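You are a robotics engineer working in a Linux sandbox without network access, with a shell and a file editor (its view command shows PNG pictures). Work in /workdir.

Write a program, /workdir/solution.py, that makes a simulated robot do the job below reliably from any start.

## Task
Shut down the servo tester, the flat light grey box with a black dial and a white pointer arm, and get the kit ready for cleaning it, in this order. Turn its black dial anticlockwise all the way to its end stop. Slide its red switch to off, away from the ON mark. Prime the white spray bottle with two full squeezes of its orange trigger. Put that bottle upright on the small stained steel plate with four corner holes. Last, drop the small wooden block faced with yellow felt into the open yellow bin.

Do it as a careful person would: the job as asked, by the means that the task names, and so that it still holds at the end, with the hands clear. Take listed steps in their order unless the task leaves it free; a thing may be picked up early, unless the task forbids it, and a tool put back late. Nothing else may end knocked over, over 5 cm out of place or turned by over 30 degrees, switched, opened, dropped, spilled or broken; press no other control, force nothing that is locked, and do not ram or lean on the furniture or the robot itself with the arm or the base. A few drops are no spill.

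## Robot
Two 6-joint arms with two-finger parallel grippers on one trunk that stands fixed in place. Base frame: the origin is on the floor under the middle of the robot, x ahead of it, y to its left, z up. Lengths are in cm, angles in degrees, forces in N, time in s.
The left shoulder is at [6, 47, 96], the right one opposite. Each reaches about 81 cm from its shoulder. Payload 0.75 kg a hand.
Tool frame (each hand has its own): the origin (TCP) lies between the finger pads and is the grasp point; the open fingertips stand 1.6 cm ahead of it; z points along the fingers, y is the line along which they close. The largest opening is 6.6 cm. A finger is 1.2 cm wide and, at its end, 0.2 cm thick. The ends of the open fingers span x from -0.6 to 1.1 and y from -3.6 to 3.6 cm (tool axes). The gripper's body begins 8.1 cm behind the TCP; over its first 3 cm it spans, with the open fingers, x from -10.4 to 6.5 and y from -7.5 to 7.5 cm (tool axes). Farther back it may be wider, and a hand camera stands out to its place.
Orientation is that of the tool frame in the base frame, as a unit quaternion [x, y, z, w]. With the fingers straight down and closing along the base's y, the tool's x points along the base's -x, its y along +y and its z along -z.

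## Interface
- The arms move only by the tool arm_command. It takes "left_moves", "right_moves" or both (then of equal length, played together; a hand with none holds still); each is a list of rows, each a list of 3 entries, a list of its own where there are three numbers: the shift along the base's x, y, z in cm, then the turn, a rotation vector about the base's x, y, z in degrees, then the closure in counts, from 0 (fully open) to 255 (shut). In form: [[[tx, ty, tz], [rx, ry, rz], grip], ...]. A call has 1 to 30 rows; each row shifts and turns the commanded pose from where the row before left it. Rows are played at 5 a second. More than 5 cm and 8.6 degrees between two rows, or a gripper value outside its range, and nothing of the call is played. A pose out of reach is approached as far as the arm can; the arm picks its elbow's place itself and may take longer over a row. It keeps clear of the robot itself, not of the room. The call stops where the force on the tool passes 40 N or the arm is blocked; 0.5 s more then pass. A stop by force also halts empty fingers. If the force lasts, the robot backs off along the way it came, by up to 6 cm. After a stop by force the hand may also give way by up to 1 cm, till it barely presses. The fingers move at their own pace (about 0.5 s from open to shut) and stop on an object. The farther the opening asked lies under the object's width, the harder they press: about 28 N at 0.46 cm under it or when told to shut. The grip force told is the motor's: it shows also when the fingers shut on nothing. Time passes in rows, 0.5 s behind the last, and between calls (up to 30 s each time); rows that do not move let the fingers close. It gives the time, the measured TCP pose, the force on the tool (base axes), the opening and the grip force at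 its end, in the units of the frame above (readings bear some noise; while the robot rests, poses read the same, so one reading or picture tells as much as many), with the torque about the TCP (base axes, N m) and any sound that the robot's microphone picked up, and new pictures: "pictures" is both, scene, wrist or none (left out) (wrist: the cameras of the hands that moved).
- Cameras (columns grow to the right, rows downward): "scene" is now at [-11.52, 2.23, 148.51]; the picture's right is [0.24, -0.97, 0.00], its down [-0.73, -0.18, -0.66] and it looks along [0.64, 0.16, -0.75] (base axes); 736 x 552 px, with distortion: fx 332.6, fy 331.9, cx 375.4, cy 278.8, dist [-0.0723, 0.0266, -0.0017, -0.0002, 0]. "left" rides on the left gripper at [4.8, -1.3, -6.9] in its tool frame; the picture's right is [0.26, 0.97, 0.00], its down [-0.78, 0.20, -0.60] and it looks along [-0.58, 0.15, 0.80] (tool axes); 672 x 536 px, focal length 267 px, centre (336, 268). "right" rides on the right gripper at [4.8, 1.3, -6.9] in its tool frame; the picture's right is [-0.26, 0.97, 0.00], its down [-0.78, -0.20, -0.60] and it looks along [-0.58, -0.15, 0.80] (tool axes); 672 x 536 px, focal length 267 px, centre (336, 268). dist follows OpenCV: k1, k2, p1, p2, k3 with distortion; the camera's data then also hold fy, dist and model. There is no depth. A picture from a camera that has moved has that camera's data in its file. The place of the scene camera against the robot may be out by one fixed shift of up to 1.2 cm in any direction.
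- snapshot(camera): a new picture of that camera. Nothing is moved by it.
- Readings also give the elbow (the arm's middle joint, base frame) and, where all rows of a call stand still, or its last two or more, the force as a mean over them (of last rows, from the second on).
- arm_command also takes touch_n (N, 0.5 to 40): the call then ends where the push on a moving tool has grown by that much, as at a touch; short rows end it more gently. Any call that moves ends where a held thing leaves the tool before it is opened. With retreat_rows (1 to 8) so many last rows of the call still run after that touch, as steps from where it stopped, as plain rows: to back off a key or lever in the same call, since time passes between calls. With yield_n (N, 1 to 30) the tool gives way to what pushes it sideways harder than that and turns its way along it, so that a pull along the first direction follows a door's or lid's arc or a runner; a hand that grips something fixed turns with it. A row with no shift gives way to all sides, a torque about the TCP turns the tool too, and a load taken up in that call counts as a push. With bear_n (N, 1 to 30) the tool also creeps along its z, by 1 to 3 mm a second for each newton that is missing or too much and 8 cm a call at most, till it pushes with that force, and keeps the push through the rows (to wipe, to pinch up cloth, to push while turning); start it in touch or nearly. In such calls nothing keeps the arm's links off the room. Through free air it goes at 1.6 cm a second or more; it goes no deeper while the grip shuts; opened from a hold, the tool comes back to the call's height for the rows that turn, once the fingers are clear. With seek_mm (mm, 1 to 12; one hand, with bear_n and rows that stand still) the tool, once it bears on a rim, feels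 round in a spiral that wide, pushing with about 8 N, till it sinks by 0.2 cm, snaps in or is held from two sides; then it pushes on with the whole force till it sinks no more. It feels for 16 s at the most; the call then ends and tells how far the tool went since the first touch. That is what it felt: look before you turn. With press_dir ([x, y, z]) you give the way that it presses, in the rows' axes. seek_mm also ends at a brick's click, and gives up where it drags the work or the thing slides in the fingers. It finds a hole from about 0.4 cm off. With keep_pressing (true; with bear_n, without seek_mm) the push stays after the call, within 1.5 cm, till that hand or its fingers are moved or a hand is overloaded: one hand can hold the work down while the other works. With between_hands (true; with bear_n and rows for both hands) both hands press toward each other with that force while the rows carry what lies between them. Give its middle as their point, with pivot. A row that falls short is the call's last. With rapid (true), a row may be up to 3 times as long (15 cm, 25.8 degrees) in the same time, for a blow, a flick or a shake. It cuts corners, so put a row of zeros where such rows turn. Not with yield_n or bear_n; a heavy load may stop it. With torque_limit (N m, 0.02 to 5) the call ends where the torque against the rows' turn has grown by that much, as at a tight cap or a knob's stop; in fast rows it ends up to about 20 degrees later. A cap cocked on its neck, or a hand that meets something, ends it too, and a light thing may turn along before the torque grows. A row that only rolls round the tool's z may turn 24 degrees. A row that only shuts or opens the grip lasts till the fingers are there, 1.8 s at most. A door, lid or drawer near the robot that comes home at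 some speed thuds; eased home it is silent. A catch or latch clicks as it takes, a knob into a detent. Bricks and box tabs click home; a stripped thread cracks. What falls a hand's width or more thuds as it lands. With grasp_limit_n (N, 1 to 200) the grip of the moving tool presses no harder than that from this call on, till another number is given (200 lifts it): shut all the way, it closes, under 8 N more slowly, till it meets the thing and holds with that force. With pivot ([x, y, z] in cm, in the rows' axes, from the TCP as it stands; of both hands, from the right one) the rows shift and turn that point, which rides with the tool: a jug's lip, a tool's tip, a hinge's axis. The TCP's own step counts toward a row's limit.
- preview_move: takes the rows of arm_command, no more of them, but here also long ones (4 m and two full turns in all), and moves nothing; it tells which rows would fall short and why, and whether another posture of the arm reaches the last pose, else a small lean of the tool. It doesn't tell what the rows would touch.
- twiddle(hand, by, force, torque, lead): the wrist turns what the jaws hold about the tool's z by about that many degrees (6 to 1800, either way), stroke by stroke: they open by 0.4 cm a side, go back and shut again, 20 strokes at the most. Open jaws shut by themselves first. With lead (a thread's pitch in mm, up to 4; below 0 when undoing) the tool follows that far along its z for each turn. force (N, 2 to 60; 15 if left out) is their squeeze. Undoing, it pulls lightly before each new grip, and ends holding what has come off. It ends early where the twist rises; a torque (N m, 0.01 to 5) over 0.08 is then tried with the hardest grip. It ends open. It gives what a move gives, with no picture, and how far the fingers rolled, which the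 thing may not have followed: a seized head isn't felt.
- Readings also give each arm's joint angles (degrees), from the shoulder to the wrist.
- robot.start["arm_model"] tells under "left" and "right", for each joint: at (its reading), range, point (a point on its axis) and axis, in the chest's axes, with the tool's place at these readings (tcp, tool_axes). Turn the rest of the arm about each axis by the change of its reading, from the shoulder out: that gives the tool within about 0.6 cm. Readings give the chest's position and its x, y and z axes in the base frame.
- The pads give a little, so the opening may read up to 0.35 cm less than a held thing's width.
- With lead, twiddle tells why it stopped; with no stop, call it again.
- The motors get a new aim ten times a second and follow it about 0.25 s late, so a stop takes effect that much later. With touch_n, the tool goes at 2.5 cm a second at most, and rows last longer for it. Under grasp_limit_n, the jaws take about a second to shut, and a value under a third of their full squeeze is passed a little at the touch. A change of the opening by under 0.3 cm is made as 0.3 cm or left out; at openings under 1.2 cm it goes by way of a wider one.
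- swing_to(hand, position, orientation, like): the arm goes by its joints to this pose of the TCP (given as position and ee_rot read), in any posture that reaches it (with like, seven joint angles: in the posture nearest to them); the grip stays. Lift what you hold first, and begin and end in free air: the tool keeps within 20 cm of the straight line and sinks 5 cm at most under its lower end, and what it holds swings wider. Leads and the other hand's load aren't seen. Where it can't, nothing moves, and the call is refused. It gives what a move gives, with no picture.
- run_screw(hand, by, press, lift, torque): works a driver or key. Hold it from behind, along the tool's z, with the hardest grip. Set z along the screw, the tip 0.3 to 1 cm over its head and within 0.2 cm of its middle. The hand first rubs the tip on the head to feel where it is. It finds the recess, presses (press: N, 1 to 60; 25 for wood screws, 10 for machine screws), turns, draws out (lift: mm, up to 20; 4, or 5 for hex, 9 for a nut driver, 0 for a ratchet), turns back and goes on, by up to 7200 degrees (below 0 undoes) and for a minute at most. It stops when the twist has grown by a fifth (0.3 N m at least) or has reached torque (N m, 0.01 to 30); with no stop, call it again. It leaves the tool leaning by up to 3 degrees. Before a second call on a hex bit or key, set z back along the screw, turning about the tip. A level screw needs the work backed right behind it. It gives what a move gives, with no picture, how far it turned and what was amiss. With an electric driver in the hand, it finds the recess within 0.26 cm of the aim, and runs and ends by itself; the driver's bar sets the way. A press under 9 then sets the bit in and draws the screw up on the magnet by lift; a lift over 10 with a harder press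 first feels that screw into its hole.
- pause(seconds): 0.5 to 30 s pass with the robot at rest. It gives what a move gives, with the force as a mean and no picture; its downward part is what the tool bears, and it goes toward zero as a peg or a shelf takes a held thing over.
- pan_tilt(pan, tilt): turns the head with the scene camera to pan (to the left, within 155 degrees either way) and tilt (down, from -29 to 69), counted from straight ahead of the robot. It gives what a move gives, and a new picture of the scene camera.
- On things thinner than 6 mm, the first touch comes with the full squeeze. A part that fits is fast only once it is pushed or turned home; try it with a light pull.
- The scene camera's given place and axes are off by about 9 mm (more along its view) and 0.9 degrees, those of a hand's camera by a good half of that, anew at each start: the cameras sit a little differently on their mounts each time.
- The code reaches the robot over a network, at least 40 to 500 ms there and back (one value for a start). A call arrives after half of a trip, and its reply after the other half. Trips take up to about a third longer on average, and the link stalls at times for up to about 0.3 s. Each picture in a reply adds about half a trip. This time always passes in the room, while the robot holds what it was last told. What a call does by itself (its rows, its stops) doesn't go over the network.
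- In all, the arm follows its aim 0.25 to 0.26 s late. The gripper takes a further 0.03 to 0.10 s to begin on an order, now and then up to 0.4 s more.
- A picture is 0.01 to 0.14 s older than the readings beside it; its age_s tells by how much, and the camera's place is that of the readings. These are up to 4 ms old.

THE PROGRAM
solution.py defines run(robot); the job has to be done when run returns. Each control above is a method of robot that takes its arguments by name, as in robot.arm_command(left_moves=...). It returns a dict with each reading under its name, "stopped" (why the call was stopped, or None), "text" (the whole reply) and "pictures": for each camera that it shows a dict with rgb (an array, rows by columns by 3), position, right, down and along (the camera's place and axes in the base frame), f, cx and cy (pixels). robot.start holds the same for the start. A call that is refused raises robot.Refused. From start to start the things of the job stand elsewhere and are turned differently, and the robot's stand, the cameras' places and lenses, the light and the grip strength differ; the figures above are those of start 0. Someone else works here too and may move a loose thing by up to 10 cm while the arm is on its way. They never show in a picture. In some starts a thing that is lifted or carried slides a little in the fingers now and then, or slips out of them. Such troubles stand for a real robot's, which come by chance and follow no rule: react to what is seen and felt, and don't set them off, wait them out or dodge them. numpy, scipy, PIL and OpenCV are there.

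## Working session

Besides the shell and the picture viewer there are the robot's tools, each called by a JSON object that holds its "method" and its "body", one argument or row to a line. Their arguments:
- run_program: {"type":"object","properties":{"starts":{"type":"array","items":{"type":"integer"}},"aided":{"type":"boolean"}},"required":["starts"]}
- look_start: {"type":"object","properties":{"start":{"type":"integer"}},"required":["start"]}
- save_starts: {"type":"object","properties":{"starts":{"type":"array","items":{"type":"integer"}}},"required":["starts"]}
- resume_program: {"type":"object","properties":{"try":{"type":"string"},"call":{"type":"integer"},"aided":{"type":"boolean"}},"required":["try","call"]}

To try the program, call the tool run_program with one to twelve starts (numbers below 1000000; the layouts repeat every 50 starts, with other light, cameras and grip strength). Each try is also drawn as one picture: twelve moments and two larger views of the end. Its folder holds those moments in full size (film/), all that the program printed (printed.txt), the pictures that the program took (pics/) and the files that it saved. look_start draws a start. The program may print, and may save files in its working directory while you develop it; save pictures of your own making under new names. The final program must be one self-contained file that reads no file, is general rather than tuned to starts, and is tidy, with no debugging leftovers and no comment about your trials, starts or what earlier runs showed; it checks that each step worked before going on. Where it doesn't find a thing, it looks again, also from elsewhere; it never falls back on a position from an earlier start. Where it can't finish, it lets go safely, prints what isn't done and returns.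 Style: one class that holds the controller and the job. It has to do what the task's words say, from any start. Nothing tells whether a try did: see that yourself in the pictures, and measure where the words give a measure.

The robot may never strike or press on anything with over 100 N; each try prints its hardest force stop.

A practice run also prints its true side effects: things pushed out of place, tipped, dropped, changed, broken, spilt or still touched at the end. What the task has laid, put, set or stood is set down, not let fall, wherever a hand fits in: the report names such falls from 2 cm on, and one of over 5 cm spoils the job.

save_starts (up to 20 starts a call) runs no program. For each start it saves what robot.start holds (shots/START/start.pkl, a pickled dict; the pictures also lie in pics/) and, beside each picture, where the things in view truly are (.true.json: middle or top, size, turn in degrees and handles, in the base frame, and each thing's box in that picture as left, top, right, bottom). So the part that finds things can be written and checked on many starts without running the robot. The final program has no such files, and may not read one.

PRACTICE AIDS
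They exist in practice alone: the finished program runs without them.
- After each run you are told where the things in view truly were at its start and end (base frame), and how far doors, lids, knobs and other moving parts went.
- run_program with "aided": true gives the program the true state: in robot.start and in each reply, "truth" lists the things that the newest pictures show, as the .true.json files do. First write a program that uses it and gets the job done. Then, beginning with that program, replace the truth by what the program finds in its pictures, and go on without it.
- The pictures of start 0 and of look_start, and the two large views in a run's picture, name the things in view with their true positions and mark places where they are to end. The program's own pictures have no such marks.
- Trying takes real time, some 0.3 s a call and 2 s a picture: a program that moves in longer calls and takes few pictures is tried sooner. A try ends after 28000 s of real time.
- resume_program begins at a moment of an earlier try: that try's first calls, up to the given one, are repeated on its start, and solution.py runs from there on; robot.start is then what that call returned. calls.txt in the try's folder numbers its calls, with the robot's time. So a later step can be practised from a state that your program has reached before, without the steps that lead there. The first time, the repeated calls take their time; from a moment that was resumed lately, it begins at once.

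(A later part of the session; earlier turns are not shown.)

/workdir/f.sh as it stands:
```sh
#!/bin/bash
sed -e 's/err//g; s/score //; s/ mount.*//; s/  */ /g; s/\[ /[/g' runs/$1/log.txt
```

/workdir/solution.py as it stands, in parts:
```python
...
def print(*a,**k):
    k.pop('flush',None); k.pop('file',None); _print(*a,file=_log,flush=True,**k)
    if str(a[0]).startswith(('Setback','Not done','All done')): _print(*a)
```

{"method": "run_program", "body": {
  "starts": [330,331,332,333,334,335,336,337,338,339],
  "aided": true
}}

```text
start 330: the program ran to its end; ended at 281 s after 179 calls; force stops 0; side effects: none; picture: runs/047_start330/film.png
truly, at the start (base frame, cm): servo dial middle [37.4, -6.1, 94.3], turned to 80.0 degrees (shut 0.0, open 120.0); servo tester switch middle [35.6, -2.6, 93.8], slid to 1.0 (shut 0.0, open 1.0); flux remover bottle trigger middle [48.1, 9.8, 108.0], turned to -0.0 degrees (shut 0.0, open 20.0); flux remover bottle middle [45.4, 8.3, 101.2], turned -151.0 degrees; steel plate middle [41.7, 33.3, 90.2], turned -111.0 degrees; felt block middle [29.1, 21.8, 91.8], turned 121.0 degrees; parts bin middle [40.8, 53.9, 92.6], turned -126.0 degrees; wire brush middle [31.5, -62.0, 92.0], turned -88.0 degrees; spare fuse middle [53.0, -39.5, 91.8], turned -90.0 degrees; pliers middle [52.7, -54.6, 90.8], turned -90.0 degrees; spare fuse middle [53.0, -35.0, 91.8], turned -90.0 degrees; spare fuse middle [53.0, -30.5, 91.8], turned -90.0 degrees; servo horn middle [38.6, -14.8, 95.8], turned to 20.1 degrees (shut -70.0, open 70.0); sweep key middle [34.5, -9.2, 93.4], slid to -0.0 (shut 0.0, open 0.2); test key middle [52.9, -21.0, 93.0], slid to -0.0 (shut 0.0, open 0.2); printed bracket middle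 [61.5, -59.0, 90.8], turned -90.0 degrees
truly, at the end (base frame, cm): servo dial middle [37.7, -6.4, 94.3], turned to 0.0 degrees (shut 0.0, open 120.0); servo tester switch middle [34.9, -2.9, 93.8], slid to -0.0 (shut 0.0, open 1.0); flux remover bottle trigger middle [43.2, 37.7, 108.5], turned to -0.0 degrees (shut 0.0, open 20.0); flux remover bottle middle [42.1, 34.8, 101.7], turned -110.0 degrees; steel plate middle [41.7, 33.3, 90.2], turned -111.0 degrees; felt block middle [40.1, 54.2, 92.2], turned 50.0 degrees; parts bin middle [40.8, 53.9, 92.6], turned -126.0 degrees; wire brush middle [31.5, -62.0, 92.0], turned -88.0 degrees; sanding block middle [34.0, 76.0, 91.5], turned -85.0 degrees; pliers middle [52.7, -54.6, 90.8], turned -90.0 degrees; spare fuse middle [53.0, -39.5, 91.8], turned -90.0 degrees; spare fuse middle [53.0, -35.0, 91.8], turned -90.0 degrees; drive gear middle [55.5, 40.0, 90.7], turned -90.0 degrees; printed panel middle [47.0, 76.0, 90.6], turned -87.0 degrees; spare fuse middle [53.0, -30.5, 91.8], turned -90.0 degrees; parts scale middle [46.5, -78.5, 90.9], turned -90.0 degrees
truly, parts that move: servo dial turns from 0 (shut) to 120 (open) degrees: 80 at the start, -0 to 80 on the way, 0 at the end; servo tester switch slides from 0 (shut) to 10 (open) mm: 10 at the start, -0 to 10 on the way, -0 at the end; flux remover bottle trigger turns from 0 (shut) to 20 (open) degrees: -0 at the start, -0 to 20 on the way, -0 at the end; servo horn turns from -70 (shut) to 70 (open) degrees: 20.1 at the start, -60 to 20.1 on the way, -60 at the end; sweep key slides from 0 (shut) to 2 (open) mm: -0 at the start, -0 to -0 on the way, -0 at the end; test key slides from 0 (shut) to 2 (open) mm: -0 at the start, -0 to -0 on the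 way, -0 at the end; parts scale tare button slides from 0 (shut) to 2 (open) mm: -0 at the start, -0 to -0 on the way, -0 at the end; output key slides from 0 (shut) to 2 (open) mm: -0 at the start, -0 to -0 on the way, -0 at the end
All done.

start 331: the program ran to its end; ended at 364 s after 255 calls; force stops 0; side effects: none; picture: runs/047_start331/film.png
truly, at the start (base frame, cm): servo dial middle [57.4, -31.1, 94.3], turned to 80.0 degrees (shut 0.0, open 120.0); servo tester switch middle [55.6, -27.6, 93.8], slid to 1.0 (shut 0.0, open 1.0); flux remover bottle trigger middle [58.3, -22.9, 108.0], turned to -0.0 degrees (shut 0.0, open 20.0); flux remover bottle middle [58.2, -19.9, 101.2], turned 91.0 degrees; steel plate middle [62.0, 7.0, 90.2], turned -90.0 degrees; felt block middle [55.6, -5.8, 91.8], turned 99.0 degrees; parts bin middle [54.6, 23.8, 92.6], turned -90.0 degrees; vice screw bar middle [38.6, 72.0, 94.6], turned to 0.0 degrees (shut 0.0, open 200.0); sanding block middle [54.0, 51.0, 91.5], turned -85.0 degrees; vice jaw middle [46.1, 72.0, 97.0], slid to 0.0 (shut 0.0, open 8.0); wire brush middle [51.5, -87.0, 92.0], turned -88.0 degrees
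truly, at the end (base frame, cm): servo dial middle [56.6, -31.4, 94.3], turned to 0.0 degrees (shut 0.0, open 120.0); servo tester switch middle [53.6, -28.0, 93.8], slid to 0.0 (shut 0.0, open 1.0); flux remover bottle trigger middle [62.5, 2.9, 108.5], turned to -0.0 degrees (shut 0.0, open 20.0); flux remover bottle middle [60.4, 5.1, 101.7], turned 134.0 degrees; steel plate middle [62.0, 7.0, 90.2], turned -90.0 degrees; felt block middle [55.2, 23.6, 92.2], turned 89.0 degrees; parts bin middle [54.6, 23.8, 92.6], turned -90.0 degrees; vice screw bar middle [38.6, 72.0, 94.6], turned to 0.0 degrees (shut 0.0, open 200.0); vice jaw middle [46.1, 72.0, 97.0], slid to 0.0 (shut 0.0, open 8.0); sanding block middle [54.0, 51.0, 91.5], turned -85.0 degrees; servo horn middle [57.8, -39.0, 95.8], turned to -60.0 degrees (shut -70.0, open 70.0); sweep key middle [53.8, -34.6, 93.4], slid to -0.0 (shut 0.0, open 0.2); servo tester middle [57.4, -35.3, 92.7], turned -87.0 degrees
truly, parts that move: servo dial turns from 0 (shut) to 120 (open) degrees: 80 at the start, 0 to 80.1 on the way, 0 at the end; servo tester switch slides from 0 (shut) to 10 (open) mm: 10 at the start, -0 to 10 on the way, 0 at the end; flux remover bottle trigger turns from 0 (shut) to 20 (open) degrees: -0 at the start, -0 to 20 on the way, -0 at the end; vice screw bar turns from 0 (shut) to 200 (open) degrees: 0 at the start, 0 to 0 on the way, 0 at the end; vice jaw slides from 0 (shut) to 80 (open) mm: 0 at the start, 0 to 0 on the way, 0 at the end; servo horn turns from -70 (shut) to 70 (open) degrees: 20 at the start, -60 to 20 on the way, -60 at the end; sweep key slides from 0 (shut) to 2 (open) mm: -0 at the start, -0 to -0 on the way, -0 at the end; test key slides from 0 (shut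) to 2 (open) mm: -0 at the start, -0 to -0 on the way, -0 at the end
All done.

start 332: the program ran to its end; ended at 296 s after 254 calls; force stops 0; side effects: none; picture: runs/047_start332/film.png
truly, at the start (base frame, cm): servo dial middle [57.4, -26.1, 94.3], turned to 80.0 degrees (shut 0.0, open 120.0); servo tester switch middle [55.6, -22.6, 93.8], slid to 1.0 (shut 0.0, open 1.0); flux remover bottle trigger middle [63.2, -10.6, 108.0], turned to -0.0 degrees (shut 0.0, open 20.0); flux remover bottle middle [60.8, -8.6, 101.2], turned 139.0 degrees; steel plate middle [62.5, 9.5, 90.2], turned -83.0 degrees; felt block middle [52.1, 8.9, 91.8], turned -73.0 degrees; parts bin middle [63.8, 24.4, 92.6], turned 90.0 degrees; sweep key middle [54.5, -29.2, 93.4], slid to -0.0 (shut 0.0, open 0.2); servo horn middle [58.6, -34.8, 95.8], turned to 20.1 degrees (shut -70.0, open 70.0); servo tester middle [58.0, -30.0, 92.7], turned -90.0 degrees
truly, at the end (base frame, cm): servo dial middle [56.9, -26.2, 94.3], turned to 0.0 degrees (shut 0.0, open 120.0); servo tester switch middle [54.0, -22.8, 93.8], slid to 0.0 (shut 0.0, open 1.0); flux remover bottle trigger middle [65.0, 7.9, 108.5], turned to -0.0 degrees (shut 0.0, open 20.0); flux remover bottle middle [63.0, 10.2, 101.7], turned 130.0 degrees; steel plate middle [62.5, 9.5, 90.2], turned -83.0 degrees; felt block middle [52.8, 18.3, 91.8], turned -105.0 degrees; parts bin middle [63.9, 24.4, 92.6], turned 91.0 degrees; vice screw bar middle [38.6, 77.0, 94.6], turned to 0.0 degrees (shut 0.0, open 200.0); vice jaw middle [46.1, 77.0, 97.0], slid to 0.0 (shut 0.0, open 8.0); sanding block middle [54.0, 56.0, 91.5], turned -85.0 degrees; servo horn middle [57.9, -33.8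, 95.8], turned to -59.9 degrees (shut -70.0, open 70.0); sweep key middle [54.1, -29.4, 93.4], slid to -0.0 (shut 0.0, open 0.2)
truly, parts that move: servo dial turns from 0 (shut) to 120 (open) degrees: 80 at the start, 0 to 80 on the way, 0 at the end; servo tester switch slides from 0 (shut) to 10 (open) mm: 10 at the start, -0 to 10 on the way, 0 at the end; flux remover bottle trigger turns from 0 (shut) to 20 (open) degrees: -0 at the start, -0 to 20 on the way, -0 at the end; sweep key slides from 0 (shut) to 2 (open) mm: -0 at the start, -0 to -0 on the way, -0 at the end; servo horn turns from -70 (shut) to 70 (open) degrees: 20.1 at the start, -59.9 to 20.1 on the way, -59.9 at the end; vice jaw slides from 0 (shut) to 80 (open) mm: 0 at the start, 0 to 0 on the way, 0 at the end; vice screw bar turns from 0 (shut) to 200 (open) degrees: 0 at the start, 0 to 0 on the way, 0 at the end; test key slides from 0 (shut) to 2 (open) mm: -0 at the start, -0 to -0 on the way, -0 at the end
Setback (drop the block into the bin): stopped in row 14 (left hand): the held thing left the tool; the commanded pose is now the measured one
Setback (drop the block into the bin): no hand gets at it
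Setback (drop the block into the bin): no hand gets at it
Setback (drop the block into the bin): no hand gets at it
Setback (drop the block into the bin): no hand gets at it
Setback (drop the block into the bin): no hand gets at it
Setback (drop the block into the bin): no hand gets at it
Setback (drop the block into the bin): no hand gets at it
Setback (drop the block into the bin): no hand gets at it
Setback (drop the block into the bin): no hand gets at it
Setback (drop the block into the bin): no hand gets at it
Setback (drop the block into the bin): no hand gets at it
Setback (drop the block into the bin): no hand gets at it
Setback (drop the block into the bin): no hand gets at it
Setback (drop the block into the bin): no hand gets at it
Setback (drop the block into the bin): no hand gets at it
Setback (drop the block into the bin): no hand gets at it
Setback (drop the block into the bin): no hand gets at it
Setback (drop the block into the bin): no hand gets at it
Setback (drop the block into the bin): no hand gets at it
Not done: drop the block into the bin; see that the bottle still stands on the plate

start 333: the program ran to its end; ended at 325 s after 267 calls; force stops 0; side effects: none; picture: runs/047_start333/film.png
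truly, at the start (base frame, cm): servo dial middle [57.4, -21.1, 94.3], turned to 80.0 degrees (shut 0.0, open 120.0); servo tester switch middle [55.6, -17.6, 93.8], slid to 1.0 (shut 0.0, open 1.0); flux remover bottle trigger middle [63.6, -7.4, 108.0], turned to -0.0 degrees (shut 0.0, open 20.0); flux remover bottle middle [60.5, -7.7, 101.2], turned -176.0 degrees; steel plate middle [63.3, 14.4, 90.2], turned -93.0 degrees; felt block middle [51.6, 23.2, 91.8], turned 3.0 degrees; parts bin middle [59.5, 41.5, 92.6], turned -58.0 degrees; sweep key middle [54.5, -24.2, 93.4], slid to -0.0 (shut 0.0, open 0.2); servo tester middle [58.0, -25.0, 92.7], turned -90.0 degrees; servo horn middle [58.6, -29.8, 95.8], turned to 20.1 degrees (shut -70.0, open 70.0)
truly, at the end (base frame, cm): servo dial middle [56.9, -22.4, 94.3], turned to 0.0 degrees (shut 0.0, open 120.0); servo tester switch middle [53.9, -19.1, 93.8], slid to -0.0 (shut 0.0, open 1.0); flux remover bottle trigger middle [62.4, 18.2, 108.5], turned to -0.0 degrees (shut 0.0, open 20.0); flux remover bottle middle [62.9, 15.1, 101.7], turned -81.0 degrees; steel plate middle [63.3, 14.4, 90.2], turned -93.0 degrees; felt block middle [59.7, 41.8, 92.2], turned -56.0 degrees; parts bin middle [59.5, 41.5, 92.6], turned -58.0 degrees; sanding block middle [54.0, 61.0, 91.5], turned -85.0 degrees; vice screw bar middle [38.6, 82.0, 94.6], turned to 0.0 degrees (shut 0.0, open 200.0); vice jaw middle [46.1, 82.0, 97.0], slid to 0.0 (shut 0.0, open 8.0); servo horn middle [58.2, -30.0, 95.8], turned to -60.0 degrees (shut -70.0, open 70.0)
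truly, parts that move: servo dial turns from 0 (shut) to 120 (open) degrees: 80 at the start, 0 to 80 on the way, 0 at the end; servo tester switch slides from 0 (shut) to 10 (open) mm: 10 at the start, -0 to 10 on the way, -0 at the end; flux remover bottle trigger turns from 0 (shut) to 20 (open) degrees: -0 at the start, -0 to 20 on the way, -0 at the end; sweep key slides from 0 (shut) to 2 (open) mm: -0 at the start, -0 to -0 on the way, -0 at the end; servo horn turns from -70 (shut) to 70 (open) degrees: 20.1 at the start, -60 to 20.1 on the way, -60 at the end; vice jaw slides from 0 (shut) to 80 (open) mm: 0 at the start, 0 to 0 on the way, 0 at the end; vice screw bar turns from 0 (shut) to 200 (open) degrees: 0 at the start, 0 to 0 on the way, 0 at the end; test key slides from 0 (shut) to 2 (open) mm: -0 at the start, -0 to -0 on the way, -0 at the end
All done.

start 334: the program ran to its end; ended at 260 s after 190 calls; force stops 0; side effects: none; picture: runs/047_start334/film.png
truly, at the start (base frame, cm): servo dial middle [52.4, -31.1, 94.3], turned to 80.0 degrees (shut 0.0, open 120.0); servo tester switch middle [50.6, -27.6, 93.8], slid to 1.0 (shut 0.0, open 1.0); flux remover bottle trigger middle [60.3, -6.9, 108.0], turned to -0.0 degrees (shut 0.0, open 20.0); flux remover bottle middle [60.7, -10.0, 101.2], turned -83.0 degrees; steel plate middle [57.9, 4.8, 90.2], turned 84.0 degrees; felt block middle [43.6, 6.4, 91.8], turned -152.0 degrees; parts bin middle [48.5, 24.7, 92.6], turned -78.0 degrees; sanding block middle [49.0, 51.0, 91.5], turned -85.0 degrees; vice screw bar middle [33.6, 72.0, 94.6], turned to 0.0 degrees (shut 0.0, open 200.0); vice jaw middle [41.1, 72.0, 97.0], slid to 0.0 (shut 0.0, open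 8.0); wire brush middle [46.5, -87.0, 92.0], turned -88.0 degrees; printed panel middle [62.0, 51.0, 90.6], turned -87.0 degrees
truly, at the end (base frame, cm): servo dial middle [51.8, -31.2, 94.3], turned to 0.0 degrees (shut 0.0, open 120.0); servo tester switch middle [48.9, -27.8, 93.8], slid to -0.0 (shut 0.0, open 1.0); flux remover bottle trigger middle [57.8, 7.8, 108.5], turned to -0.0 degrees (shut 0.0, open 20.0); flux remover bottle middle [58.2, 4.8, 101.7], turned -82.0 degrees; steel plate middle [57.9, 4.8, 90.2], turned 84.0 degrees; felt block middle [48.4, 23.8, 92.2], turned 100.0 degrees; parts bin middle [48.5, 24.7, 92.6], turned -78.0 degrees; vice screw bar middle [33.6, 72.0, 94.6], turned to 0.0 degrees (shut 0.0, open 200.0); vice jaw middle [41.1, 72.0, 97.0], slid to 0.0 (shut 0.0, open 8.0); sanding block middle [49.0, 51.0, 91.5], turned -85.0 degrees; servo horn middle [52.9, -38.7, 95.8], turned to -60.0 degrees (shut -70.0, open 70.0); sweep key middle [49.0, -34.4, 93.4], slid to -0.0 (shut 0.0, open 0.2); servo tester middle [52.5, -35.0, 92.7], turned -88.0 degrees; printed panel middle [62.0, 51.0, 90.6], turned -87.0 degrees
truly, parts that move: servo dial turns from 0 (shut) to 120 (open) degrees: 80 at the start, -0 to 80 on the way, 0 at the end; servo tester switch slides from 0 (shut) to 10 (open) mm: 10 at the start, -0 to 10 on the way, -0 at the end; flux remover bottle trigger turns from 0 (shut) to 20 (open) degrees: -0 at the start, -0 to 20 on the way, -0 at the end; vice screw bar turns from 0 (shut) to 200 (open) degrees: 0 at the start, 0 to 0 on the way, 0 at the end; vice jaw slides from 0 (shut) to 80 (open) mm: 0 at the start, 0 to 0 on the way, 0 at the end; servo horn turns from -70 (shut) to 70 (open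) degrees: 20 at the start, -60 to 20 on the way, -60 at the end; sweep key slides from 0 (shut) to 2 (open) mm: -0 at the start, -0 to -0 on the way, -0 at the end; test key slides from 0 (shut) to 2 (open) mm: -0 at the start, -0 to -0 on the way, -0 at the end
All done.

start 335: the program ran to its end; ended at 283 s after 255 calls; force stops 0; side effects: none; picture: runs/047_start335/film.png
truly, at the start (base frame, cm): servo dial middle [52.4, -31.1, 94.3], turned to 80.0 degrees (shut 0.0, open 120.0); servo tester switch middle [50.6, -27.6, 93.8], slid to 1.0 (shut 0.0, open 1.0); flux remover bottle trigger middle [54.9, -17.0, 108.0], turned to -0.0 degrees (shut 0.0, open 20.0); flux remover bottle middle [55.8, -14.0, 101.2], turned 74.0 degrees; steel plate middle [58.4, 1.0, 90.2], turned 174.0 degrees; felt block middle [51.7, 13.7, 91.8], turned -118.0 degrees; parts bin middle [48.9, 30.0, 92.6], turned 76.0 degrees; sanding block middle [49.0, 51.0, 91.5], turned -85.0 degrees; vice screw bar middle [33.6, 72.0, 94.6], turned to 0.0 degrees (shut 0.0, open 200.0); vice jaw middle [41.1, 72.0, 97.0], slid to 0.0 (shut 0.0, open 8.0); sweep key middle [49.5, -34.2, 93.4], slid to -0.0 (shut 0.0, open 0.2); servo tester middle [53.0, -35.0, 92.7], turned -90.0 degrees; servo horn middle [53.6, -39.8, 95.8], turned to 20.1 degrees (shut -70.0, open 70.0); printed panel middle [62.0, 51.0, 90.6], turned -87.0 degrees
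truly, at the end (base frame, cm): servo dial middle [51.4, -31.0, 94.3], turned to 0.0 degrees (shut 0.0, open 120.0); servo tester switch middle [48.6, -27.4, 93.8], slid to -0.0 (shut 0.0, open 1.0); flux remover bottle trigger middle [59.4, -3.6, 108.5], turned to -0.0 degrees (shut 0.0, open 20.0); flux remover bottle middle [57.9, -0.9, 101.7], turned 119.0 degrees; steel plate middle [58.4, 1.0, 90.2], turned 174.0 degrees; felt block middle [48.9, 29.4, 92.2], turned -99.0 degrees; parts bin middle [48.9, 30.0, 92.6], turned 76.0 degrees; vice screw bar middle [33.6, 72.0, 94.6], turned to 0.0 degrees (shut 0.0, open 200.0); vice jaw middle [41.1, 72.0, 97.0], slid to 0.0 (shut 0.0, open 8.0); sanding block middle [49.0, 51.0, 91.5], turned -85.0 degrees; servo horn middle [52.1, -38.6, 95.8], turned to -60.0 degrees (shut -70.0, open 70.0); sweep key middle [48.4, -34.0, 93.4], slid to -0.0 (shut 0.0, open 0.2); servo tester middle [51.9, -34.9, 92.7], turned -91.0 degrees; printed panel middle [62.0, 51.0, 90.6], turned -87.0 degrees
truly, parts that move: servo dial turns from 0 (shut) to 120 (open) degrees: 80 at the start, -0 to 80 on the way, 0 at the end; servo tester switch slides from 0 (shut) to 10 (open) mm: 10 at the start, -0 to 10 on the way, -0 at the end; flux remover bottle trigger turns from 0 (shut) to 20 (open) degrees: -0 at the start, -0 to 20 on the way, -0 at the end; vice screw bar turns from 0 (shut) to 200 (open) degrees: 0 at the start, 0 to 0 on the way, 0 at the end; vice jaw slides from 0 (shut) to 80 (open) mm: 0 at the start, 0 to 0 on the way, 0 at the end; sweep key slides from 0 (shut) to 2 (open) mm: -0 at the start, -0 to -0 on the way, -0 at the end; servo horn turns from -70 (shut) to 70 (open) degrees: 20.1 at the start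, -60 to 20.1 on the way, -60 at the end; test key slides from 0 (shut) to 2 (open) mm: -0 at the start, -0 to -0 on the way, -0 at the end
Setback (slide the switch to off): the switch is not at off
All done.

start 336: the program ran to its end; ended at 215 s after 170 calls; force stops 0; side effects: none; picture: runs/047_start336/film.png
truly, at the start (base frame, cm): servo dial middle [47.4, -26.1, 94.3], turned to 80.0 degrees (shut 0.0, open 120.0); servo tester switch middle [45.6, -22.6, 93.8], slid to 1.0 (shut 0.0, open 1.0); flux remover bottle middle [40.9, -11.0, 101.2], turned -176.0 degrees; steel plate middle [52.5, 9.6, 90.2], turned 101.0 degrees; felt block middle [40.4, 14.8, 91.8], turned 58.0 degrees; parts bin middle [51.9, 27.5, 92.6], turned -150.0 degrees; sweep key middle [44.5, -29.2, 93.4], slid to -0.0 (shut 0.0, open 0.2); servo tester middle [48.0, -30.0, 92.7], turned -90.0 degrees; servo horn middle [48.6, -34.8, 95.8], turned to 20.1 degrees (shut -70.0, open 70.0)
truly, at the end (base frame, cm): servo dial middle [46.9, -26.3, 94.3], turned to 0.0 degrees (shut 0.0, open 120.0); servo tester switch middle [44.0, -22.9, 93.8], slid to 0.0 (shut 0.0, open 1.0); flux remover bottle trigger middle [52.7, 13.4, 108.5], turned to -0.0 degrees (shut 0.0, open 20.0); flux remover bottle middle [51.5, 10.6, 101.7], turned -114.0 degrees; steel plate middle [52.5, 9.6, 90.2], turned 101.0 degrees; felt block middle [52.9, 27.6, 92.2], turned 31.0 degrees; parts bin middle [51.9, 27.5, 92.6], turned -150.0 degrees; sanding block middle [44.0, 56.0, 91.5], turned -85.0 degrees; vice jaw middle [36.1, 77.0, 97.0], slid to 0.0 (shut 0.0, open 8.0); servo horn middle [47.9, -33.9, 95.8], turned to -60.0 degrees (shut -70.0, open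 70.0); sweep key middle [44.0, -29.5, 93.4], slid to -0.0 (shut 0.0, open 0.2); servo tester middle [47.5, -30.2, 92.7], turned -89.0 degrees; printed panel middle [57.0, 56.0, 90.6], turned -87.0 degrees; spare fuse middle [63.0, -50.5, 91.8], turned -90.0 degrees; spare fuse middle [63.0, -55.0, 91.8], turned -90.0 degrees; wire brush middle [41.5, -82.0, 92.0], turned -88.0 degrees
truly, parts that move: servo dial turns from 0 (shut) to 120 (open) degrees: 80 at the start, -0 to 80 on the way, 0 at the end; servo tester switch slides from 0 (shut) to 10 (open) mm: 10 at the start, -0 to 10 on the way, 0 at the end; sweep key slides from 0 (shut) to 2 (open) mm: -0 at the start, -0 to -0 on the way, -0 at the end; servo horn turns from -70 (shut) to 70 (open) degrees: 20.1 at the start, -60 to 20.1 on the way, -60 at the end; test key slides from 0 (shut) to 2 (open) mm: -0 at the start, -0 to -0 on the way, -0 at the end; flux remover bottle trigger turns from 0 (shut) to 20 (open) degrees: -0 at the start, -0 to 20 on the way, -0 at the end; vice jaw slides from 0 (shut) to 80 (open) mm: 0 at the start, 0 to 0 on the way, 0 at the end; output key slides from 0 (shut) to 2 (open) mm: -0 at the start, -0 to -0 on the way, -0 at the end
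All done.

start 337: the program ran to its end; ended at 237 s after 213 calls; force stops 0; side effects: none; picture: runs/047_start337/film.png
truly, at the start (base frame, cm): servo dial middle [52.4, -26.1, 94.3], turned to 80.0 degrees (shut 0.0, open 120.0); servo tester switch middle [50.6, -22.6, 93.8], slid to 1.0 (shut 0.0, open 1.0); flux remover bottle trigger middle [49.8, -9.7, 108.0], turned to -0.0 degrees (shut 0.0, open 20.0); flux remover bottle middle [50.6, -12.7, 101.2], turned -76.0 degrees; steel plate middle [58.2, 7.8, 90.2], turned 87.0 degrees; felt block middle [46.4, 10.4, 91.8], turned 42.0 degrees; parts bin middle [51.4, 31.4, 92.6], turned 28.0 degrees; sanding block middle [49.0, 56.0, 91.5], turned -85.0 degrees; sweep key middle [49.5, -29.2, 93.4], slid to -0.0 (shut 0.0, open 0.2); vice screw bar middle [33.6, 77.0, 94.6], turned to 0.0 degrees (shut 0.0, open 200.0); vice jaw middle [41.1, 77.0, 97.0], slid to 0.0 (shut 0.0, open 8.0); servo tester middle [53.0, -30.0, 92.7], turned -90.0 degrees; servo horn middle [53.6, -34.8, 95.8], turned to 20.1 degrees (shut -70.0, open 70.0); printed panel middle [62.0, 56.0, 90.6], turned -87.0 degrees
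truly, at the end (base frame, cm): servo dial middle [51.4, -26.5, 94.3], turned to 0.0 degrees (shut 0.0, open 120.0); servo tester switch middle [48.4, -23.2, 93.8], slid to 0.0 (shut 0.0, open 1.0); flux remover bottle trigger middle [56.9, 12.0, 108.5], turned to -0.0 degrees (shut 0.0, open 20.0); flux remover bottle middle [57.6, 9.0, 101.7], turned -78.0 degrees; steel plate middle [58.2, 7.8, 90.2], turned 87.0 degrees; felt block middle [51.3, 31.6, 92.2], turned 41.0 degrees; parts bin middle [51.4, 31.4, 92.6], turned 29.0 degrees; sanding block middle [49.0, 56.0, 91.5], turned -85.0 degrees; vice screw bar middle [33.6, 77.0, 94.6], turned to 0.0 degrees (shut 0.0, open 200.0); vice jaw middle [41.1, 77.0, 97.0], slid to 0.0 (shut 0.0, open 8.0); servo horn middle [52.8, -34.0, 95.8], turned to -60.0 degrees (shut -70.0, open 70.0); sweep key middle [48.8, -29.8, 93.4], slid to -0.0 (shut 0.0, open 0.2); servo tester middle [52.3, -30.3, 92.7], turned -86.0 degrees; printed panel middle [62.0, 56.0, 90.6], turned -87.0 degrees
truly, parts that move: servo dial turns from 0 (shut) to 120 (open) degrees: 80 at the start, 0 to 80 on the way, 0 at the end; servo tester switch slides from 0 (shut) to 10 (open) mm: 10 at the start, -0 to 10 on the way, 0 at the end; flux remover bottle trigger turns from 0 (shut) to 20 (open) degrees: -0 at the start, -0 to 20 on the way, -0 at the end; sweep key slides from 0 (shut) to 2 (open) mm: -0 at the start, -0 to -0 on the way, -0 at the end; vice screw bar turns from 0 (shut) to 200 (open) degrees: 0 at the start, 0 to 0 on the way, 0 at the end; vice jaw slides from 0 (shut) to 80 (open) mm: 0 at the start, 0 to 0 on the way, 0 at the end; servo horn turns from -70 (shut) to 70 (open) degrees: 20.1 at the start, -60 to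 20.1 on the way, -60 at the end; test key slides from 0 (shut) to 2 (open) mm: -0 at the start, -0 to -0 on the way, -0 at the end
All done.

start 338: the program ran to its end; ended at 358 s after 276 calls; force stops 0; side effects: none; picture: runs/047_start338/film.png
truly, at the start (base frame, cm): servo dial middle [57.4, -31.1, 94.3], turned to 80.0 degrees (shut 0.0, open 120.0); servo tester switch middle [55.6, -27.6, 93.8], slid to 1.0 (shut 0.0, open 1.0); flux remover bottle trigger middle [57.3, -19.8, 108.0], turned to -0.0 degrees (shut 0.0, open 20.0); flux remover bottle middle [60.3, -19.3, 101.2], turned 11.0 degrees; steel plate middle [61.5, 10.2, 90.2], turned 103.0 degrees; felt block middle [47.6, 13.1, 91.8], turned 107.0 degrees; parts bin middle [65.1, 32.7, 92.6], turned -18.0 degrees; vice screw bar middle [38.6, 72.0, 94.6], turned to 0.0 degrees (shut 0.0, open 200.0); sanding block middle [54.0, 51.0, 91.5], turned -85.0 degrees; vice jaw middle [46.1, 72.0, 97.0], slid to 0.0 (shut 0.0, open 8.0); sweep key middle [54.5, -34.2, 93.4], slid to -0.0 (shut 0.0, open 0.2); servo tester middle [58.0, -35.0, 92.7], turned -90.0 degrees; servo horn middle [58.6, -39.8, 95.8], turned to 20.1 degrees (shut -70.0, open 70.0)
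truly, at the end (base frame, cm): servo dial middle [55.8, -31.7, 94.3], turned to 0.0 degrees (shut 0.0, open 120.0); servo tester switch middle [52.7, -28.4, 93.8], slid to -0.0 (shut 0.0, open 1.0); flux remover bottle trigger middle [60.9, 6.7, 108.5], turned to -0.0 degrees (shut 0.0, open 20.0); flux remover bottle middle [61.4, 9.7, 101.7], turned 82.0 degrees; steel plate middle [61.5, 10.2, 90.2], turned 103.0 degrees; felt block middle [65.8, 32.4, 92.2], turned 162.0 degrees; parts bin middle [65.1, 32.7, 92.6], turned -18.0 degrees; vice screw bar middle [38.6, 72.0, 94.6], turned to 0.0 degrees (shut 0.0, open 200.0); vice jaw middle [46.1, 72.0, 97.0], slid to 0.0 (shut 0.0, open 8.0); sanding block middle [54.0, 51.0, 91.5], turned -85.0 degrees; servo horn middle [57.2, -39.3, 95.8], turned to -60.0 degrees (shut -70.0, open 70.0); sweep key middle [53.1, -35.0, 93.4], slid to -0.0 (shut 0.0, open 0.2); servo tester middle [56.7, -35.6, 92.7], turned -86.0 degrees
truly, parts that move: servo dial turns from 0 (shut) to 120 (open) degrees: 80 at the start, 0 to 80 on the way, 0 at the end; servo tester switch slides from 0 (shut) to 10 (open) mm: 10 at the start, -0 to 10 on the way, -0 at the end; flux remover bottle trigger turns from 0 (shut) to 20 (open) degrees: -0 at the start, -0 to 20 on the way, -0 at the end; vice screw bar turns from 0 (shut) to 200 (open) degrees: 0 at the start, 0 to 0 on the way, 0 at the end; vice jaw slides from 0 (shut) to 80 (open) mm: 0 at the start, 0 to 0 on the way, 0 at the end; sweep key slides from 0 (shut) to 2 (open) mm: -0 at the start, -0 to -0 on the way, -0 at the end; servo horn turns from -70 (shut) to 70 (open) degrees: 20.1 at the start, -60 to 20.1 on the way, -60 at the end; test key slides from 0 (shut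) to 2 (open) mm: -0 at the start, -0 to -0 on the way, -0 at the end
Setback (turn the dial to its stop): stopped in row 4 (right hand): the held thing left the tool; the commanded pose is now the measured one
All done.

start 339: the program ran to its end; ended at 343 s after 241 calls; force stops 0; side effects: none; picture: runs/047_start339/film.png
truly, at the start (base frame, cm): servo dial middle [57.4, -26.1, 94.3], turned to 80.0 degrees (shut 0.0, open 120.0); servo tester switch middle [55.6, -22.6, 93.8], slid to 1.0 (shut 0.0, open 1.0); flux remover bottle trigger middle [59.4, -0.2, 108.0], turned to -0.0 degrees (shut 0.0, open 20.0); flux remover bottle middle [56.7, -1.8, 101.2], turned -149.0 degrees; steel plate middle [62.0, 12.0, 90.2], turned -90.0 degrees; felt block middle [49.2, 8.8, 91.8], turned -145.0 degrees; parts bin middle [56.6, 38.3, 92.6], turned -94.0 degrees; sweep key middle [54.5, -29.2, 93.4], slid to -0.0 (shut 0.0, open 0.2); servo horn middle [58.6, -34.8, 95.8], turned to 20.0 degrees (shut -70.0, open 70.0); servo tester middle [58.0, -30.0, 92.7], turned -90.0 degrees
truly, at the end (base frame, cm): servo dial middle [56.5, -25.7, 94.3], turned to 0.0 degrees (shut 0.0, open 120.0); servo tester switch middle [53.5, -22.3, 93.8], slid to -0.0 (shut 0.0, open 1.0); flux remover bottle trigger middle [61.4, 16.0, 108.5], turned to -0.0 degrees (shut 0.0, open 20.0); flux remover bottle middle [61.5, 12.9, 101.7], turned -88.0 degrees; steel plate middle [62.0, 12.0, 90.2], turned -90.0 degrees; felt block middle [57.9, 37.4, 92.2], turned 85.0 degrees; parts bin middle [57.0, 38.2, 92.6], turned -93.0 degrees; vice screw bar middle [38.6, 77.0, 94.6], turned to 0.0 degrees (shut 0.0, open 200.0); sanding block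 middle [54.0, 56.0, 91.5], turned -85.0 degrees; vice jaw middle [46.1, 77.0, 97.0], slid to 0.0 (shut 0.0, open 8.0); servo horn middle [57.6, -33.3, 95.8], turned to -60.0 degrees (shut -70.0, open 70.0); sweep key middle [53.7, -28.9, 93.4], slid to -0.0 (shut 0.0, open 0.2)
truly, parts that move: servo dial turns from 0 (shut) to 120 (open) degrees: 80 at the start, 0 to 80 on the way, 0 at the end; servo tester switch slides from 0 (shut) to 10 (open) mm: 10 at the start, -0 to 10 on the way, -0 at the end; flux remover bottle trigger turns from 0 (shut) to 20 (open) degrees: -0 at the start, -0 to 20 on the way, -0 at the end; sweep key slides from 0 (shut) to 2 (open) mm: -0 at the start, -0 to -0 on the way, -0 at the end; servo horn turns from -70 (shut) to 70 (open) degrees: 20 at the start, -60 to 20 on the way, -60 at the end; vice screw bar turns from 0 (shut) to 200 (open) degrees: 0 at the start, 0 to 0 on the way, 0 at the end; vice jaw slides from 0 (shut) to 80 (open) mm: 0 at the start, 0 to 0 on the way, 0 at the end; test key slides from 0 (shut) to 2 (open) mm: -0 at the start, -0 to -0 on the way, -0 at the end
All done.
```

```bash
cd /workdir && ./f.sh 047_start332 | sed -n '/== put the bottle/,$p' | cut -c1-230 | head -75; echo; ./f.sh 047_start338 | sed -n '1,/== slide/p' | cut -c1-200 | grep -v 'servo horn' | head -60
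```

```text
134.5 [124] == put the bottle on the plate
134.5 [125] survey 0.5s bottle 0.39 (0.7 0.1 0.0 y-3 t0) block 0.86 (-1.1 1.4 0.0 y2 t0) bin 0.78 (-0.2 2.6 0.0 y-0 t0) tester 0.34 (-0.8 -0.9 0.0 y1 t0) plate 0.36 (-0.1 2.1 0.0 y-0 t0)
134.5 [126] survey 0.6s bottle 0.38 (0.8 0.1 0.0 y-4 t0) block 0.86 (-1.2 1.5 0.0 y2 t0) bin 0.80 (-0.2 2.6 0.0 y-0 t0) tester 0.33 (-0.8 -0.9 0.0 y1 t0) plate 0.35 (-0.1 2.1 0.0 y-0 t0)
134.5 [126] plan bottle right flip 1 cost 1.07 heading 16 lean 88 [50. 16. 108. -128. 45. 139.] goal [50. -2.]
145.0 [132] look bottle 0.66 seen 0.99 (0.1 -0.1 0.0 y-2 t0) d [-0.38 -0.62 0.02 2.27] skew [0.2 -0.1 0.1 0.3 -0.1 2.1]
147.5 [135] look bottle 0.67 seen 0.92 (0.1 -0.1 0.0 y-1 t0) d [0.1 -0. -0. 0.4] skew [0.2 -0.2 0.1 0.5 -0.3 2.1]
148.7 [137] look bottle 0.66 seen 0.87 (0.1 -0.2 0.0 y-1 t0) d [0.02 -0. -0.01 0.23] skew [0.1 -0.2 0.1 0.6 -0.1 2.3]
153.8 [143] closed in, miss [-0.06 0.03 0.03] [0. -0.2 0. ] true [61.9 -9.2 101.2] yaw 140.0 tilt 0
156.0 [145] pinch gap 2.58
 [146] MOVED bottle [62. -9.3 101.2] > [62.7 -8.7 103.5] yaw 140.0 > 140.0 1
157.3 [146] carried, miss [0.7 0.52 -0.3 ] [0.52 0.33 -0.27] q [31.8 77.4] F [-11.6, -8.9, -9.5]
157.3 [146] lifted 2.2 gap 2.58
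 [147] MOVED bottle [62.7 -8.7 103.5] > [49.1 -2.6 105.1] yaw 140.0 > 114.0 1
160.8 [147] carried, miss [-0.23 0.13 1.23] [1.33 -0.21 0.03] q [37.9 63.7] F [-11.4, -26.6, -7.5]
160.8 [148] load 0.44 seen 0.22 [-0. 0. -0. -0.2 -0.1 0.1] true [49.1 -2.6 105.1] yaw 114.0 tilt 1
 [149] MOVED bottle [49.1 -2.6 105.1] > [49.3 -2.9 103.2] yaw 114.0 > 114.0 0
162.2 [149] carried, miss [0. -0.1 0.04] [0.27 0.01 -0.44] q [39. 65.3] F [1.5, 4.6, 1.2]
163.0 [150] carried, miss [0.01 0.04 -0.11] [-0.27 0.37 -0.19] q [39.5 65.8] F [1.0, 4.5, 1.4]
 [151] MOVED bottle [49.3 -2.9 102.4] > [49.4 -2.9 101.2] yaw 114.0 > 114.0 0
164.3 [151] slow move miss [-0.09 0.07 -0.5 ] gap 2.58
166.1 [152] ROOM True 4s
166.1 [152] -> False
166.1 [153] load 0.52 seen 0.71 [-0.1 -0.1 0.2 -0.9 -0.3 -0.3] true [49.4 -2.9 101.2] yaw 114.0 tilt 0
169.2 [156] load 0.61 seen 1.00 [-0.1 0. 0.1 0. -1.2 0.2] true [49.4 -2.9 101.2] yaw 114.0 tilt 0
170.4 [158] load 0.61 seen 1.00 [-0.1 0. 0. -0. -1.1 0.3] true [49.4 -2.9 101.2] yaw 114.0 tilt 0
171.8 [160] load 0.61 seen 0.99 [-0.1 -0. -0.1 0.2 -0. 0.2] true [49.4 -2.9 101.2] yaw 114.0 tilt 0
179.0 [165] == put the bottle on the plate
179.0 [166] survey 0.5s bottle 0.39 (-0.5 0.2 0.0 y-5 t0) block 0.86 (-1.8 1.2 0.0 y2 t0) bin 0.80 (-0.8 2.3 0.0 y-0 t0) tester 0.33 (-1.4 -1.1 0.0 y1 t0) plate 0.40 (-0.7 1.8 0.0 y0 t0)
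179.0 [167] survey 0.5s bottle 0.40 (-0.7 0.3 0.0 y-5 t0) block 0.85 (-1.8 1.2 0.0 y2 t0) bin 0.74 (-0.8 2.3 0.0 y-0 t0) tester 0.36 (-1.4 -1.1 0.0 y1 t0) plate 0.42 (-0.7 1.8 0.0 y0 t0)
179.0 [167] plan bottle left flip 1 cost 0.60 heading -26 lean 75 [67. 8. 104. -93. 39. 106.] goal [62. 11.]
186.8 [173] look bottle 0.58 seen 0.99 (-0.6 -0.3 -0.0 y-1 t0) d [0.53 -0.09 -0.01 4.58] skew [-0.5 0.3 -0.1 -0.7 -1. 4.8]
189.5 [176] look bottle 0.58 seen 0.93 (-0.6 -0.0 -0.0 y-0 t0) d [-0.22 0.15 0. 0.64] skew [-0.5 0.4 -0. -1. -1.2 4.8]
190.7 [178] look bottle 0.57 seen 0.88 (-0.6 0.0 -0.0 y-0 t0) d [-0.03 -0.01 -0. 0.06] skew [-0.4 0.4 -0. -1.1 -1. 4.8]
197.7 [186] closed in, miss [-0.03 0.01 0.11] [-0.2 0.1 0.2] true [49.4 -2.9 101.2] yaw 114.0 tilt 0
200.2 [188] pinch gap 2.75
 [189] MOVED bottle [49.4 -2.9 101.3] > [49.8 -3.4 104.1] yaw 115.0 > 116.0 0
201.5 [189] carried, miss [0.45 -0.53 0.45] [-0.32 -0.09 0.21] q [29.4 72.1] F [-3.9, 9.9, -11.4]
201.5 [189] lifted 2.9 gap 2.75
 [190] MOVED bottle [49.8 -3.4 104.1] > [62.8 10.7 105.2] yaw 116.0 > 130.0 1
207.2 [190] carried, miss [-0.11 0.41 1.1 ] [-1.13 -0.51 0.22] q [28.9 70.9] F [1.0, -2.3, 1.5]
207.2 [191] load 0.41 seen 0.32 [-0.1 -0. 0. -0.3 0.9 0.1] true [62.8 10.7 105.2] yaw 130.0 tilt 1
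 [192] MOVED bottle [62.8 10.7 105.2] > [62.8 10.1 103.3] yaw 130.0 > 130.0 1
208.8 [192] carried, miss [-0.14 -0.25 -0.09] [0.05 -0.24 -0.23] q [30.4 72.5] F [1.7, -1.3, 1.4]
209.6 [193] carried, miss [0.05 0.12 -0.06] [0.1 0.24 -0.09] q [30.5 73.2] F [1.9, -2.3, 1.9]
 [194] MOVED bottle [63. 10.5 102.7] > [63. 10.1 101.8] yaw 130.0 > 130.0 0
210.9 [194] slow move miss [-0.07 0.22 -0.7 ] gap 2.76
211.9 [195] -> False
211.9 [196] load 0.54 seen 0.84 [-0. 0.1 0.1 -1.1 0.2 -0.8] true [63. 10.2 101.7] yaw 130.0 tilt 0
214.1 [199] load 0.52 seen 0.99 [-0. 0.1 0. 0. -0.4 0.2] true [63. 10.2 101.7] yaw 130.0 tilt 0
215.3 [201] load 0.55 seen 0.99 [-0.1 -0. -0. 0.1 -0.4 0.2] true [63. 10.2 101.7] yaw 130.0 tilt 0
216.8 [203] load 0.58 seen 0.99 [-0. -0. -0. 0.2 -0. -0.2] true [63. 10.2 101.7] yaw 130.0 tilt 0
223.9 [208] == put the bottle on the plate
223.9 [209] survey 0.6s bottle 0.50 (-0.2 1.0 0.5 y-3 t0) block 0.81 (-1.5 1.0 0.0 y1 t0) bin 0.74 (-0.7 2.1 0.0 y-0 t0) tester 0.37 (-1.3 -1.4 0.0 y1 t0) plate 0.53 (-0.7 0.5 0.0 y1 t0)
223.9 [210] survey 0.6s bottle 0.50 (0.3 1.2 0.5 y-6 t0) block 0.78 (-1.4 1.0 0.0 y1 t0) bin 0.79 (-0.7 2.1 0.0 y0 t0) tester 0.35 (-1.3 -1.4 0.0 y1 t0) plate 0.65 (-0.7 0.4 0.0 y1 t0)
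223.9 [210] -> True
223.9 [210] == drop the block into the bin
223.9 [211] survey 0.6s bottle 0.48 (0.6 1.2 0.5 y-7 t0) block 0.82 (-1.4 1.0 0.0 y1 t0) bin 0.72 (-0.7 2.1 0.0 y0 t0) tester 0.35 (-1.3 -1.4 0.0 y1 t0) plate 0.59 (-0.7 0.4 0.0 y1 t0)
223.9 [212] survey 0.6s bottle 0.46 (0.7 1.3 0.5 y-8 t0) block 0.81 (-1.4 1.0 0.0 y1 t0) bin 0.74 (-0.7 2.1 0.0 y-0 t0) tester 0.34 (-1.3 -1.4 0.0 y1 t0) plate 0.58 (-0.7 0.4 0.0 y1 t0)
223.9 [212] plan block left flip 1 cost 3.36 heading -72 lean 40 [24. 13. 88. 36. 55. -63.] goal [64. 27.]
230.3 [216] look block 0.54 seen 1.00 (-0.2 0.2 0.0 y4 t0) d [1.13 0.93 0.01 3.22] skew [0.6 -0.5 -0.1 0.9 1.2 1.1]
232.7 [219] look block 0.51 seen 1.00 (-0.4 0.1 0.0 y3 t0) d [0.06 -0.27 0.01 -0.82] skew [0.7 -0.5 0.1 1. 1. 2.2]
234.2 [221] look block 0.50 seen 1.00 (-0.4 0.1 0.0 y3 t0) d [0.02 0.05 0. -0.09] skew [0.6 -0.4 0.2 0.8 0.7 2.6]
239.4 [227] closed in, miss [0.12 0.11 0.2 ] [-0.1 -0.1 0. ] 
241.9 [229] pinch gap 4.41
 [230] MOVED block [51.8 8.8 91.9] > [51.7 8.5 92.8] yaw -73.0 > -73.0 10
243.6 [230] carried, miss [-0.15 -0.15 0.19] [-0.15 -0.03 -0.01] q [29. 75.9] F [11.8, -7.8, -4.0]
243.6 [230] lifted 2.7 gap 4.37
 [231] MOVED block [51.7 8.5 92.8] > [52.8 18.3 91.8] yaw -73.0 > -105.0 180
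 [231] STOPPED stopped in row 14 (left hand): the held thing left the tool; the commanded pose is now the measured one [([59.53, 22.95, 102.58], [-0.2, -0.4, -1.0], [13.7, 25.6, 0.0, 72.1, 40.6, 55.2, -92.5])]
Setback (drop the block into the bin): stopped in row 14 (left hand): the held thing left the tool; the commanded pose is now the measured one
253.4 [235] == drop the block into the bin
253.4 [236] survey 2.6s bottle 0.47 (1.9 0.3 0.5 y-8 t0) block 0.00 (7.9 4.9 9.0 y20 t21) bin 0.75 (0.4 1.2 0.0 y-0 t0) tester 0.33 (-0.2 -2.3 0.0 y1 t0) plate 0.61 (-0.3 -0.6 0.0 y0 t0)
Setback (drop the block into the bin): no hand gets at it
253.4 [236] == drop the block into the bin
253.4 [237] survey 2.1s bottle 0.47 (1.9 0.4 0.5 y-8 t0) block 0.00 (7.9 4.9 9.0 y20 t21) bin 0.79 (0.4 1.2 0.0 y-0 t0) tester 0.35 (-0.2 -2.3 0.0 y1 t0) plate 0.56 (-0.4 -0.7 0.0 y0 t0)

 4.8 [3] == turn the dial to its stop
 6.2 [5] survey 3.7s bottle 0.41 (1.3 -0.2 0.0 y-1 t0) block 0.74 (1.3 0.2 0.0 y-1 t0) bin 0.60 (1.5 0.2 0.0 y-2 t0) tester 0.33 (0.8 -0.0 0.0 y-1 t0) plate 0.45 (1.1 0.1 0.0 y-1 t0)
 6.2 [5] plan tester right flip 1 cost 3.72 heading 14 lean 36 [18. 0. 99. -4. 45. 6.] goal [61. -35.]
 14.4 [9] look tester 0.50 seen 1.00 (0.5 -0.5 -0.0 y-0 t0) d [-0.35 -0.49 -0.01 0.61] skew [-0.4 -0.3 -0.1 1.1 -0.7 -1.4]
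 17.2 [12] look tester 0.46 seen 0.99 (0.5 -0.7 -0.0 y-1 t0) d [-0.02 -0.2 -0. -0.36] skew [-0.4 -0.3 -0.1 1.2 -0.5 -1.4]
 18.9 [14] look tester 0.41 seen 0.93 (0.4 -0.8 -0.0 y-1 t0) d [-0.02 -0.08 0. -0.31] skew [-0.4 -0.3 -0.1 1.3 -0.4 -1.3]
 dial_mark -18.0
 23.4 [18] closed in, miss [-0.04 -0.06 -0.01] [0.1 0. -0.2] 
 [19] servo dial 80.0 > 79.8
 26.7 [20] pinch gap 2.35
 [21] servo dial 79.8 > 30.8
 [21] heard : click
 [22] servo dial 30.8 > 30.6
 35.3 [25] look tester 0.47 seen 0.98 (0.3 -0.2 -0.4 y-2 t2) d [0. -0.01 0. 1.56] skew [0.6 -0.2 0.5 0.7 0.7 0.6]
 dial_mark 31.5
 35.3 [25] -> False
 41.0 [28] == turn the dial to its stop
 41.0 [29] survey 0.5s bottle 0.60 (0.7 -0.9 0.0 y-1 t0) block 1.14 (0.9 -0.5 0.0 y-0 t0) bin 0.85 (1.0 -0.5 0.0 y-1 t0) tester 0.46 (0.5 -0.8 0.0 y-1 t0) plate 0.65 (0.7 -0.7 0.0 y-1 t0)
 41.0 [29] plan tester right flip 1 cost 3.42 heading 16 lean 24 [16. 9. 81. -0. 66. 0.] goal [60. -36.]
 44.6 [32] look tester 0.53 seen 1.00 (0.4 -0.6 -0.0 y-0 t0) d [-0.02 0.22 -0.01 0.45] skew [-0.3 -0.6 -0.2 1.7 -0.5 -0.7]
 48.0 [35] look tester 0.45 seen 0.96 (0.4 -0.8 -0.0 y-1 t0) d [-0. -0.23 0. -0.39] skew [-0.3 -0.6 -0.2 1.9 -0.4 -0.6]
 49.6 [37] look tester 0.37 seen 0.93 (0.4 -0.9 -0.0 y-1 t0) d [-0.04 -0.08 -0. -0.27] skew [-0.2 -0.6 -0.2 2. -0.3 -0.6]
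 dial_mark 30.0
 54.5 [41] closed in, miss [-0.07 0.01 0.04] [-0.1 0. 0.2] 
 [42] servo dial 30.6 > 30.5
 58.0 [43] pinch gap 2.35
 [44] servo dial 30.5 > 26.8
 [44] STOPPED stopped in row 4 (right hand): the held thing left the tool; the commanded pose is now the measured one [([57.37, -31.58, 95.05], [3.6, 0.3, 3.7], [15.2, 21.5, 0.0, 85.1, 5.4, 48.9, -7.2
Setback (turn the dial to its stop): stopped in row 4 (right hand): the held thing left the tool; the commanded pose is now the measured one
 64.7 [47] == turn the dial to its stop
 64.7 [48] survey 0.5s bottle 0.65 (0.6 -1.0 0.0 y-1 t0) block 1.12 (0.8 -0.6 0.0 y-0 t0) bin 0.83 (1.0 -0.7 0.0 y-1 t0) tester 0.44 (0.4 -0.9 0.0 y-1 t0) plate 0.64 (0.6 -0.8 0.0 y-1 t0)
 64.7 [48] plan tester right flip 1 cost 3.89 heading 16 lean 36 [16. -2. 101. -0. 45. 0.] goal [60. -36.]
 69.7 [52] look tester 0.50 seen 1.00 (0.4 -0.7 -0.0 y-1 t0) d [0.01 0.17 -0.01 -0. ] skew [-0.3 -0.5 -0.2 1.3 -0.4 -1. ]
 73.0 [55] look tester 0.46 seen 1.00 (0.4 -0.9 -0.0 y-2 t0) d [-0.03 -0.23 -0. -0.37] skew [-0.3 -0.5 -0.2 1.5 -0.4 -1. ]
 74.6 [57] look tester 0.38 seen 0.94 (0.4 -1.0 -0.0 y-2 t0) d [-0.01 -0.07 0. -0.23] skew [-0.3 -0.4 -0.1 1.5 -0.3 -1. ]
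 dial_mark 30.0
 77.5 [59] closed in, miss [0.04 0.02 -0.03] [0.3 0. 0.1] 
 [60] servo dial 26.8 > 26.6
 80.9 [61] pinch gap 2.35
 [62] servo dial 26.6 > 0.2
 [62] heard : click
 [63] servo dial 0.2 > 0.3
 [64] servo dial 0.3 > 0.2
 89.4 [66] look tester 0.46 seen 0.99 (0.4 -0.3 -0.4 y-3 t2) d [-0.04 -0.16 -0. 1.89] skew [0.4 -0.4 0.4 0.8 0.9 1.2]
 dial_mark 60.0
 89.4 [66] -> True
 [67] servo dial 0.2 > 0.1
 95.2 [69] == slide the switch to off
```

```bash
cd /workdir && rm -f m.png && python3 - <<'E'
import cv2,glob
f=sorted(glob.glob('runs/047_start332/pics/*scene.png'))[-1]
im=cv2.imread(f); print(f); cv2.imwrite('m.png',cv2.resize(im[120:330,140:520],None,fx=3,fy=3,interpolation=cv2.INTER_CUBIC))
E
```

```text
runs/047_start332/pics/284_scene.png
```

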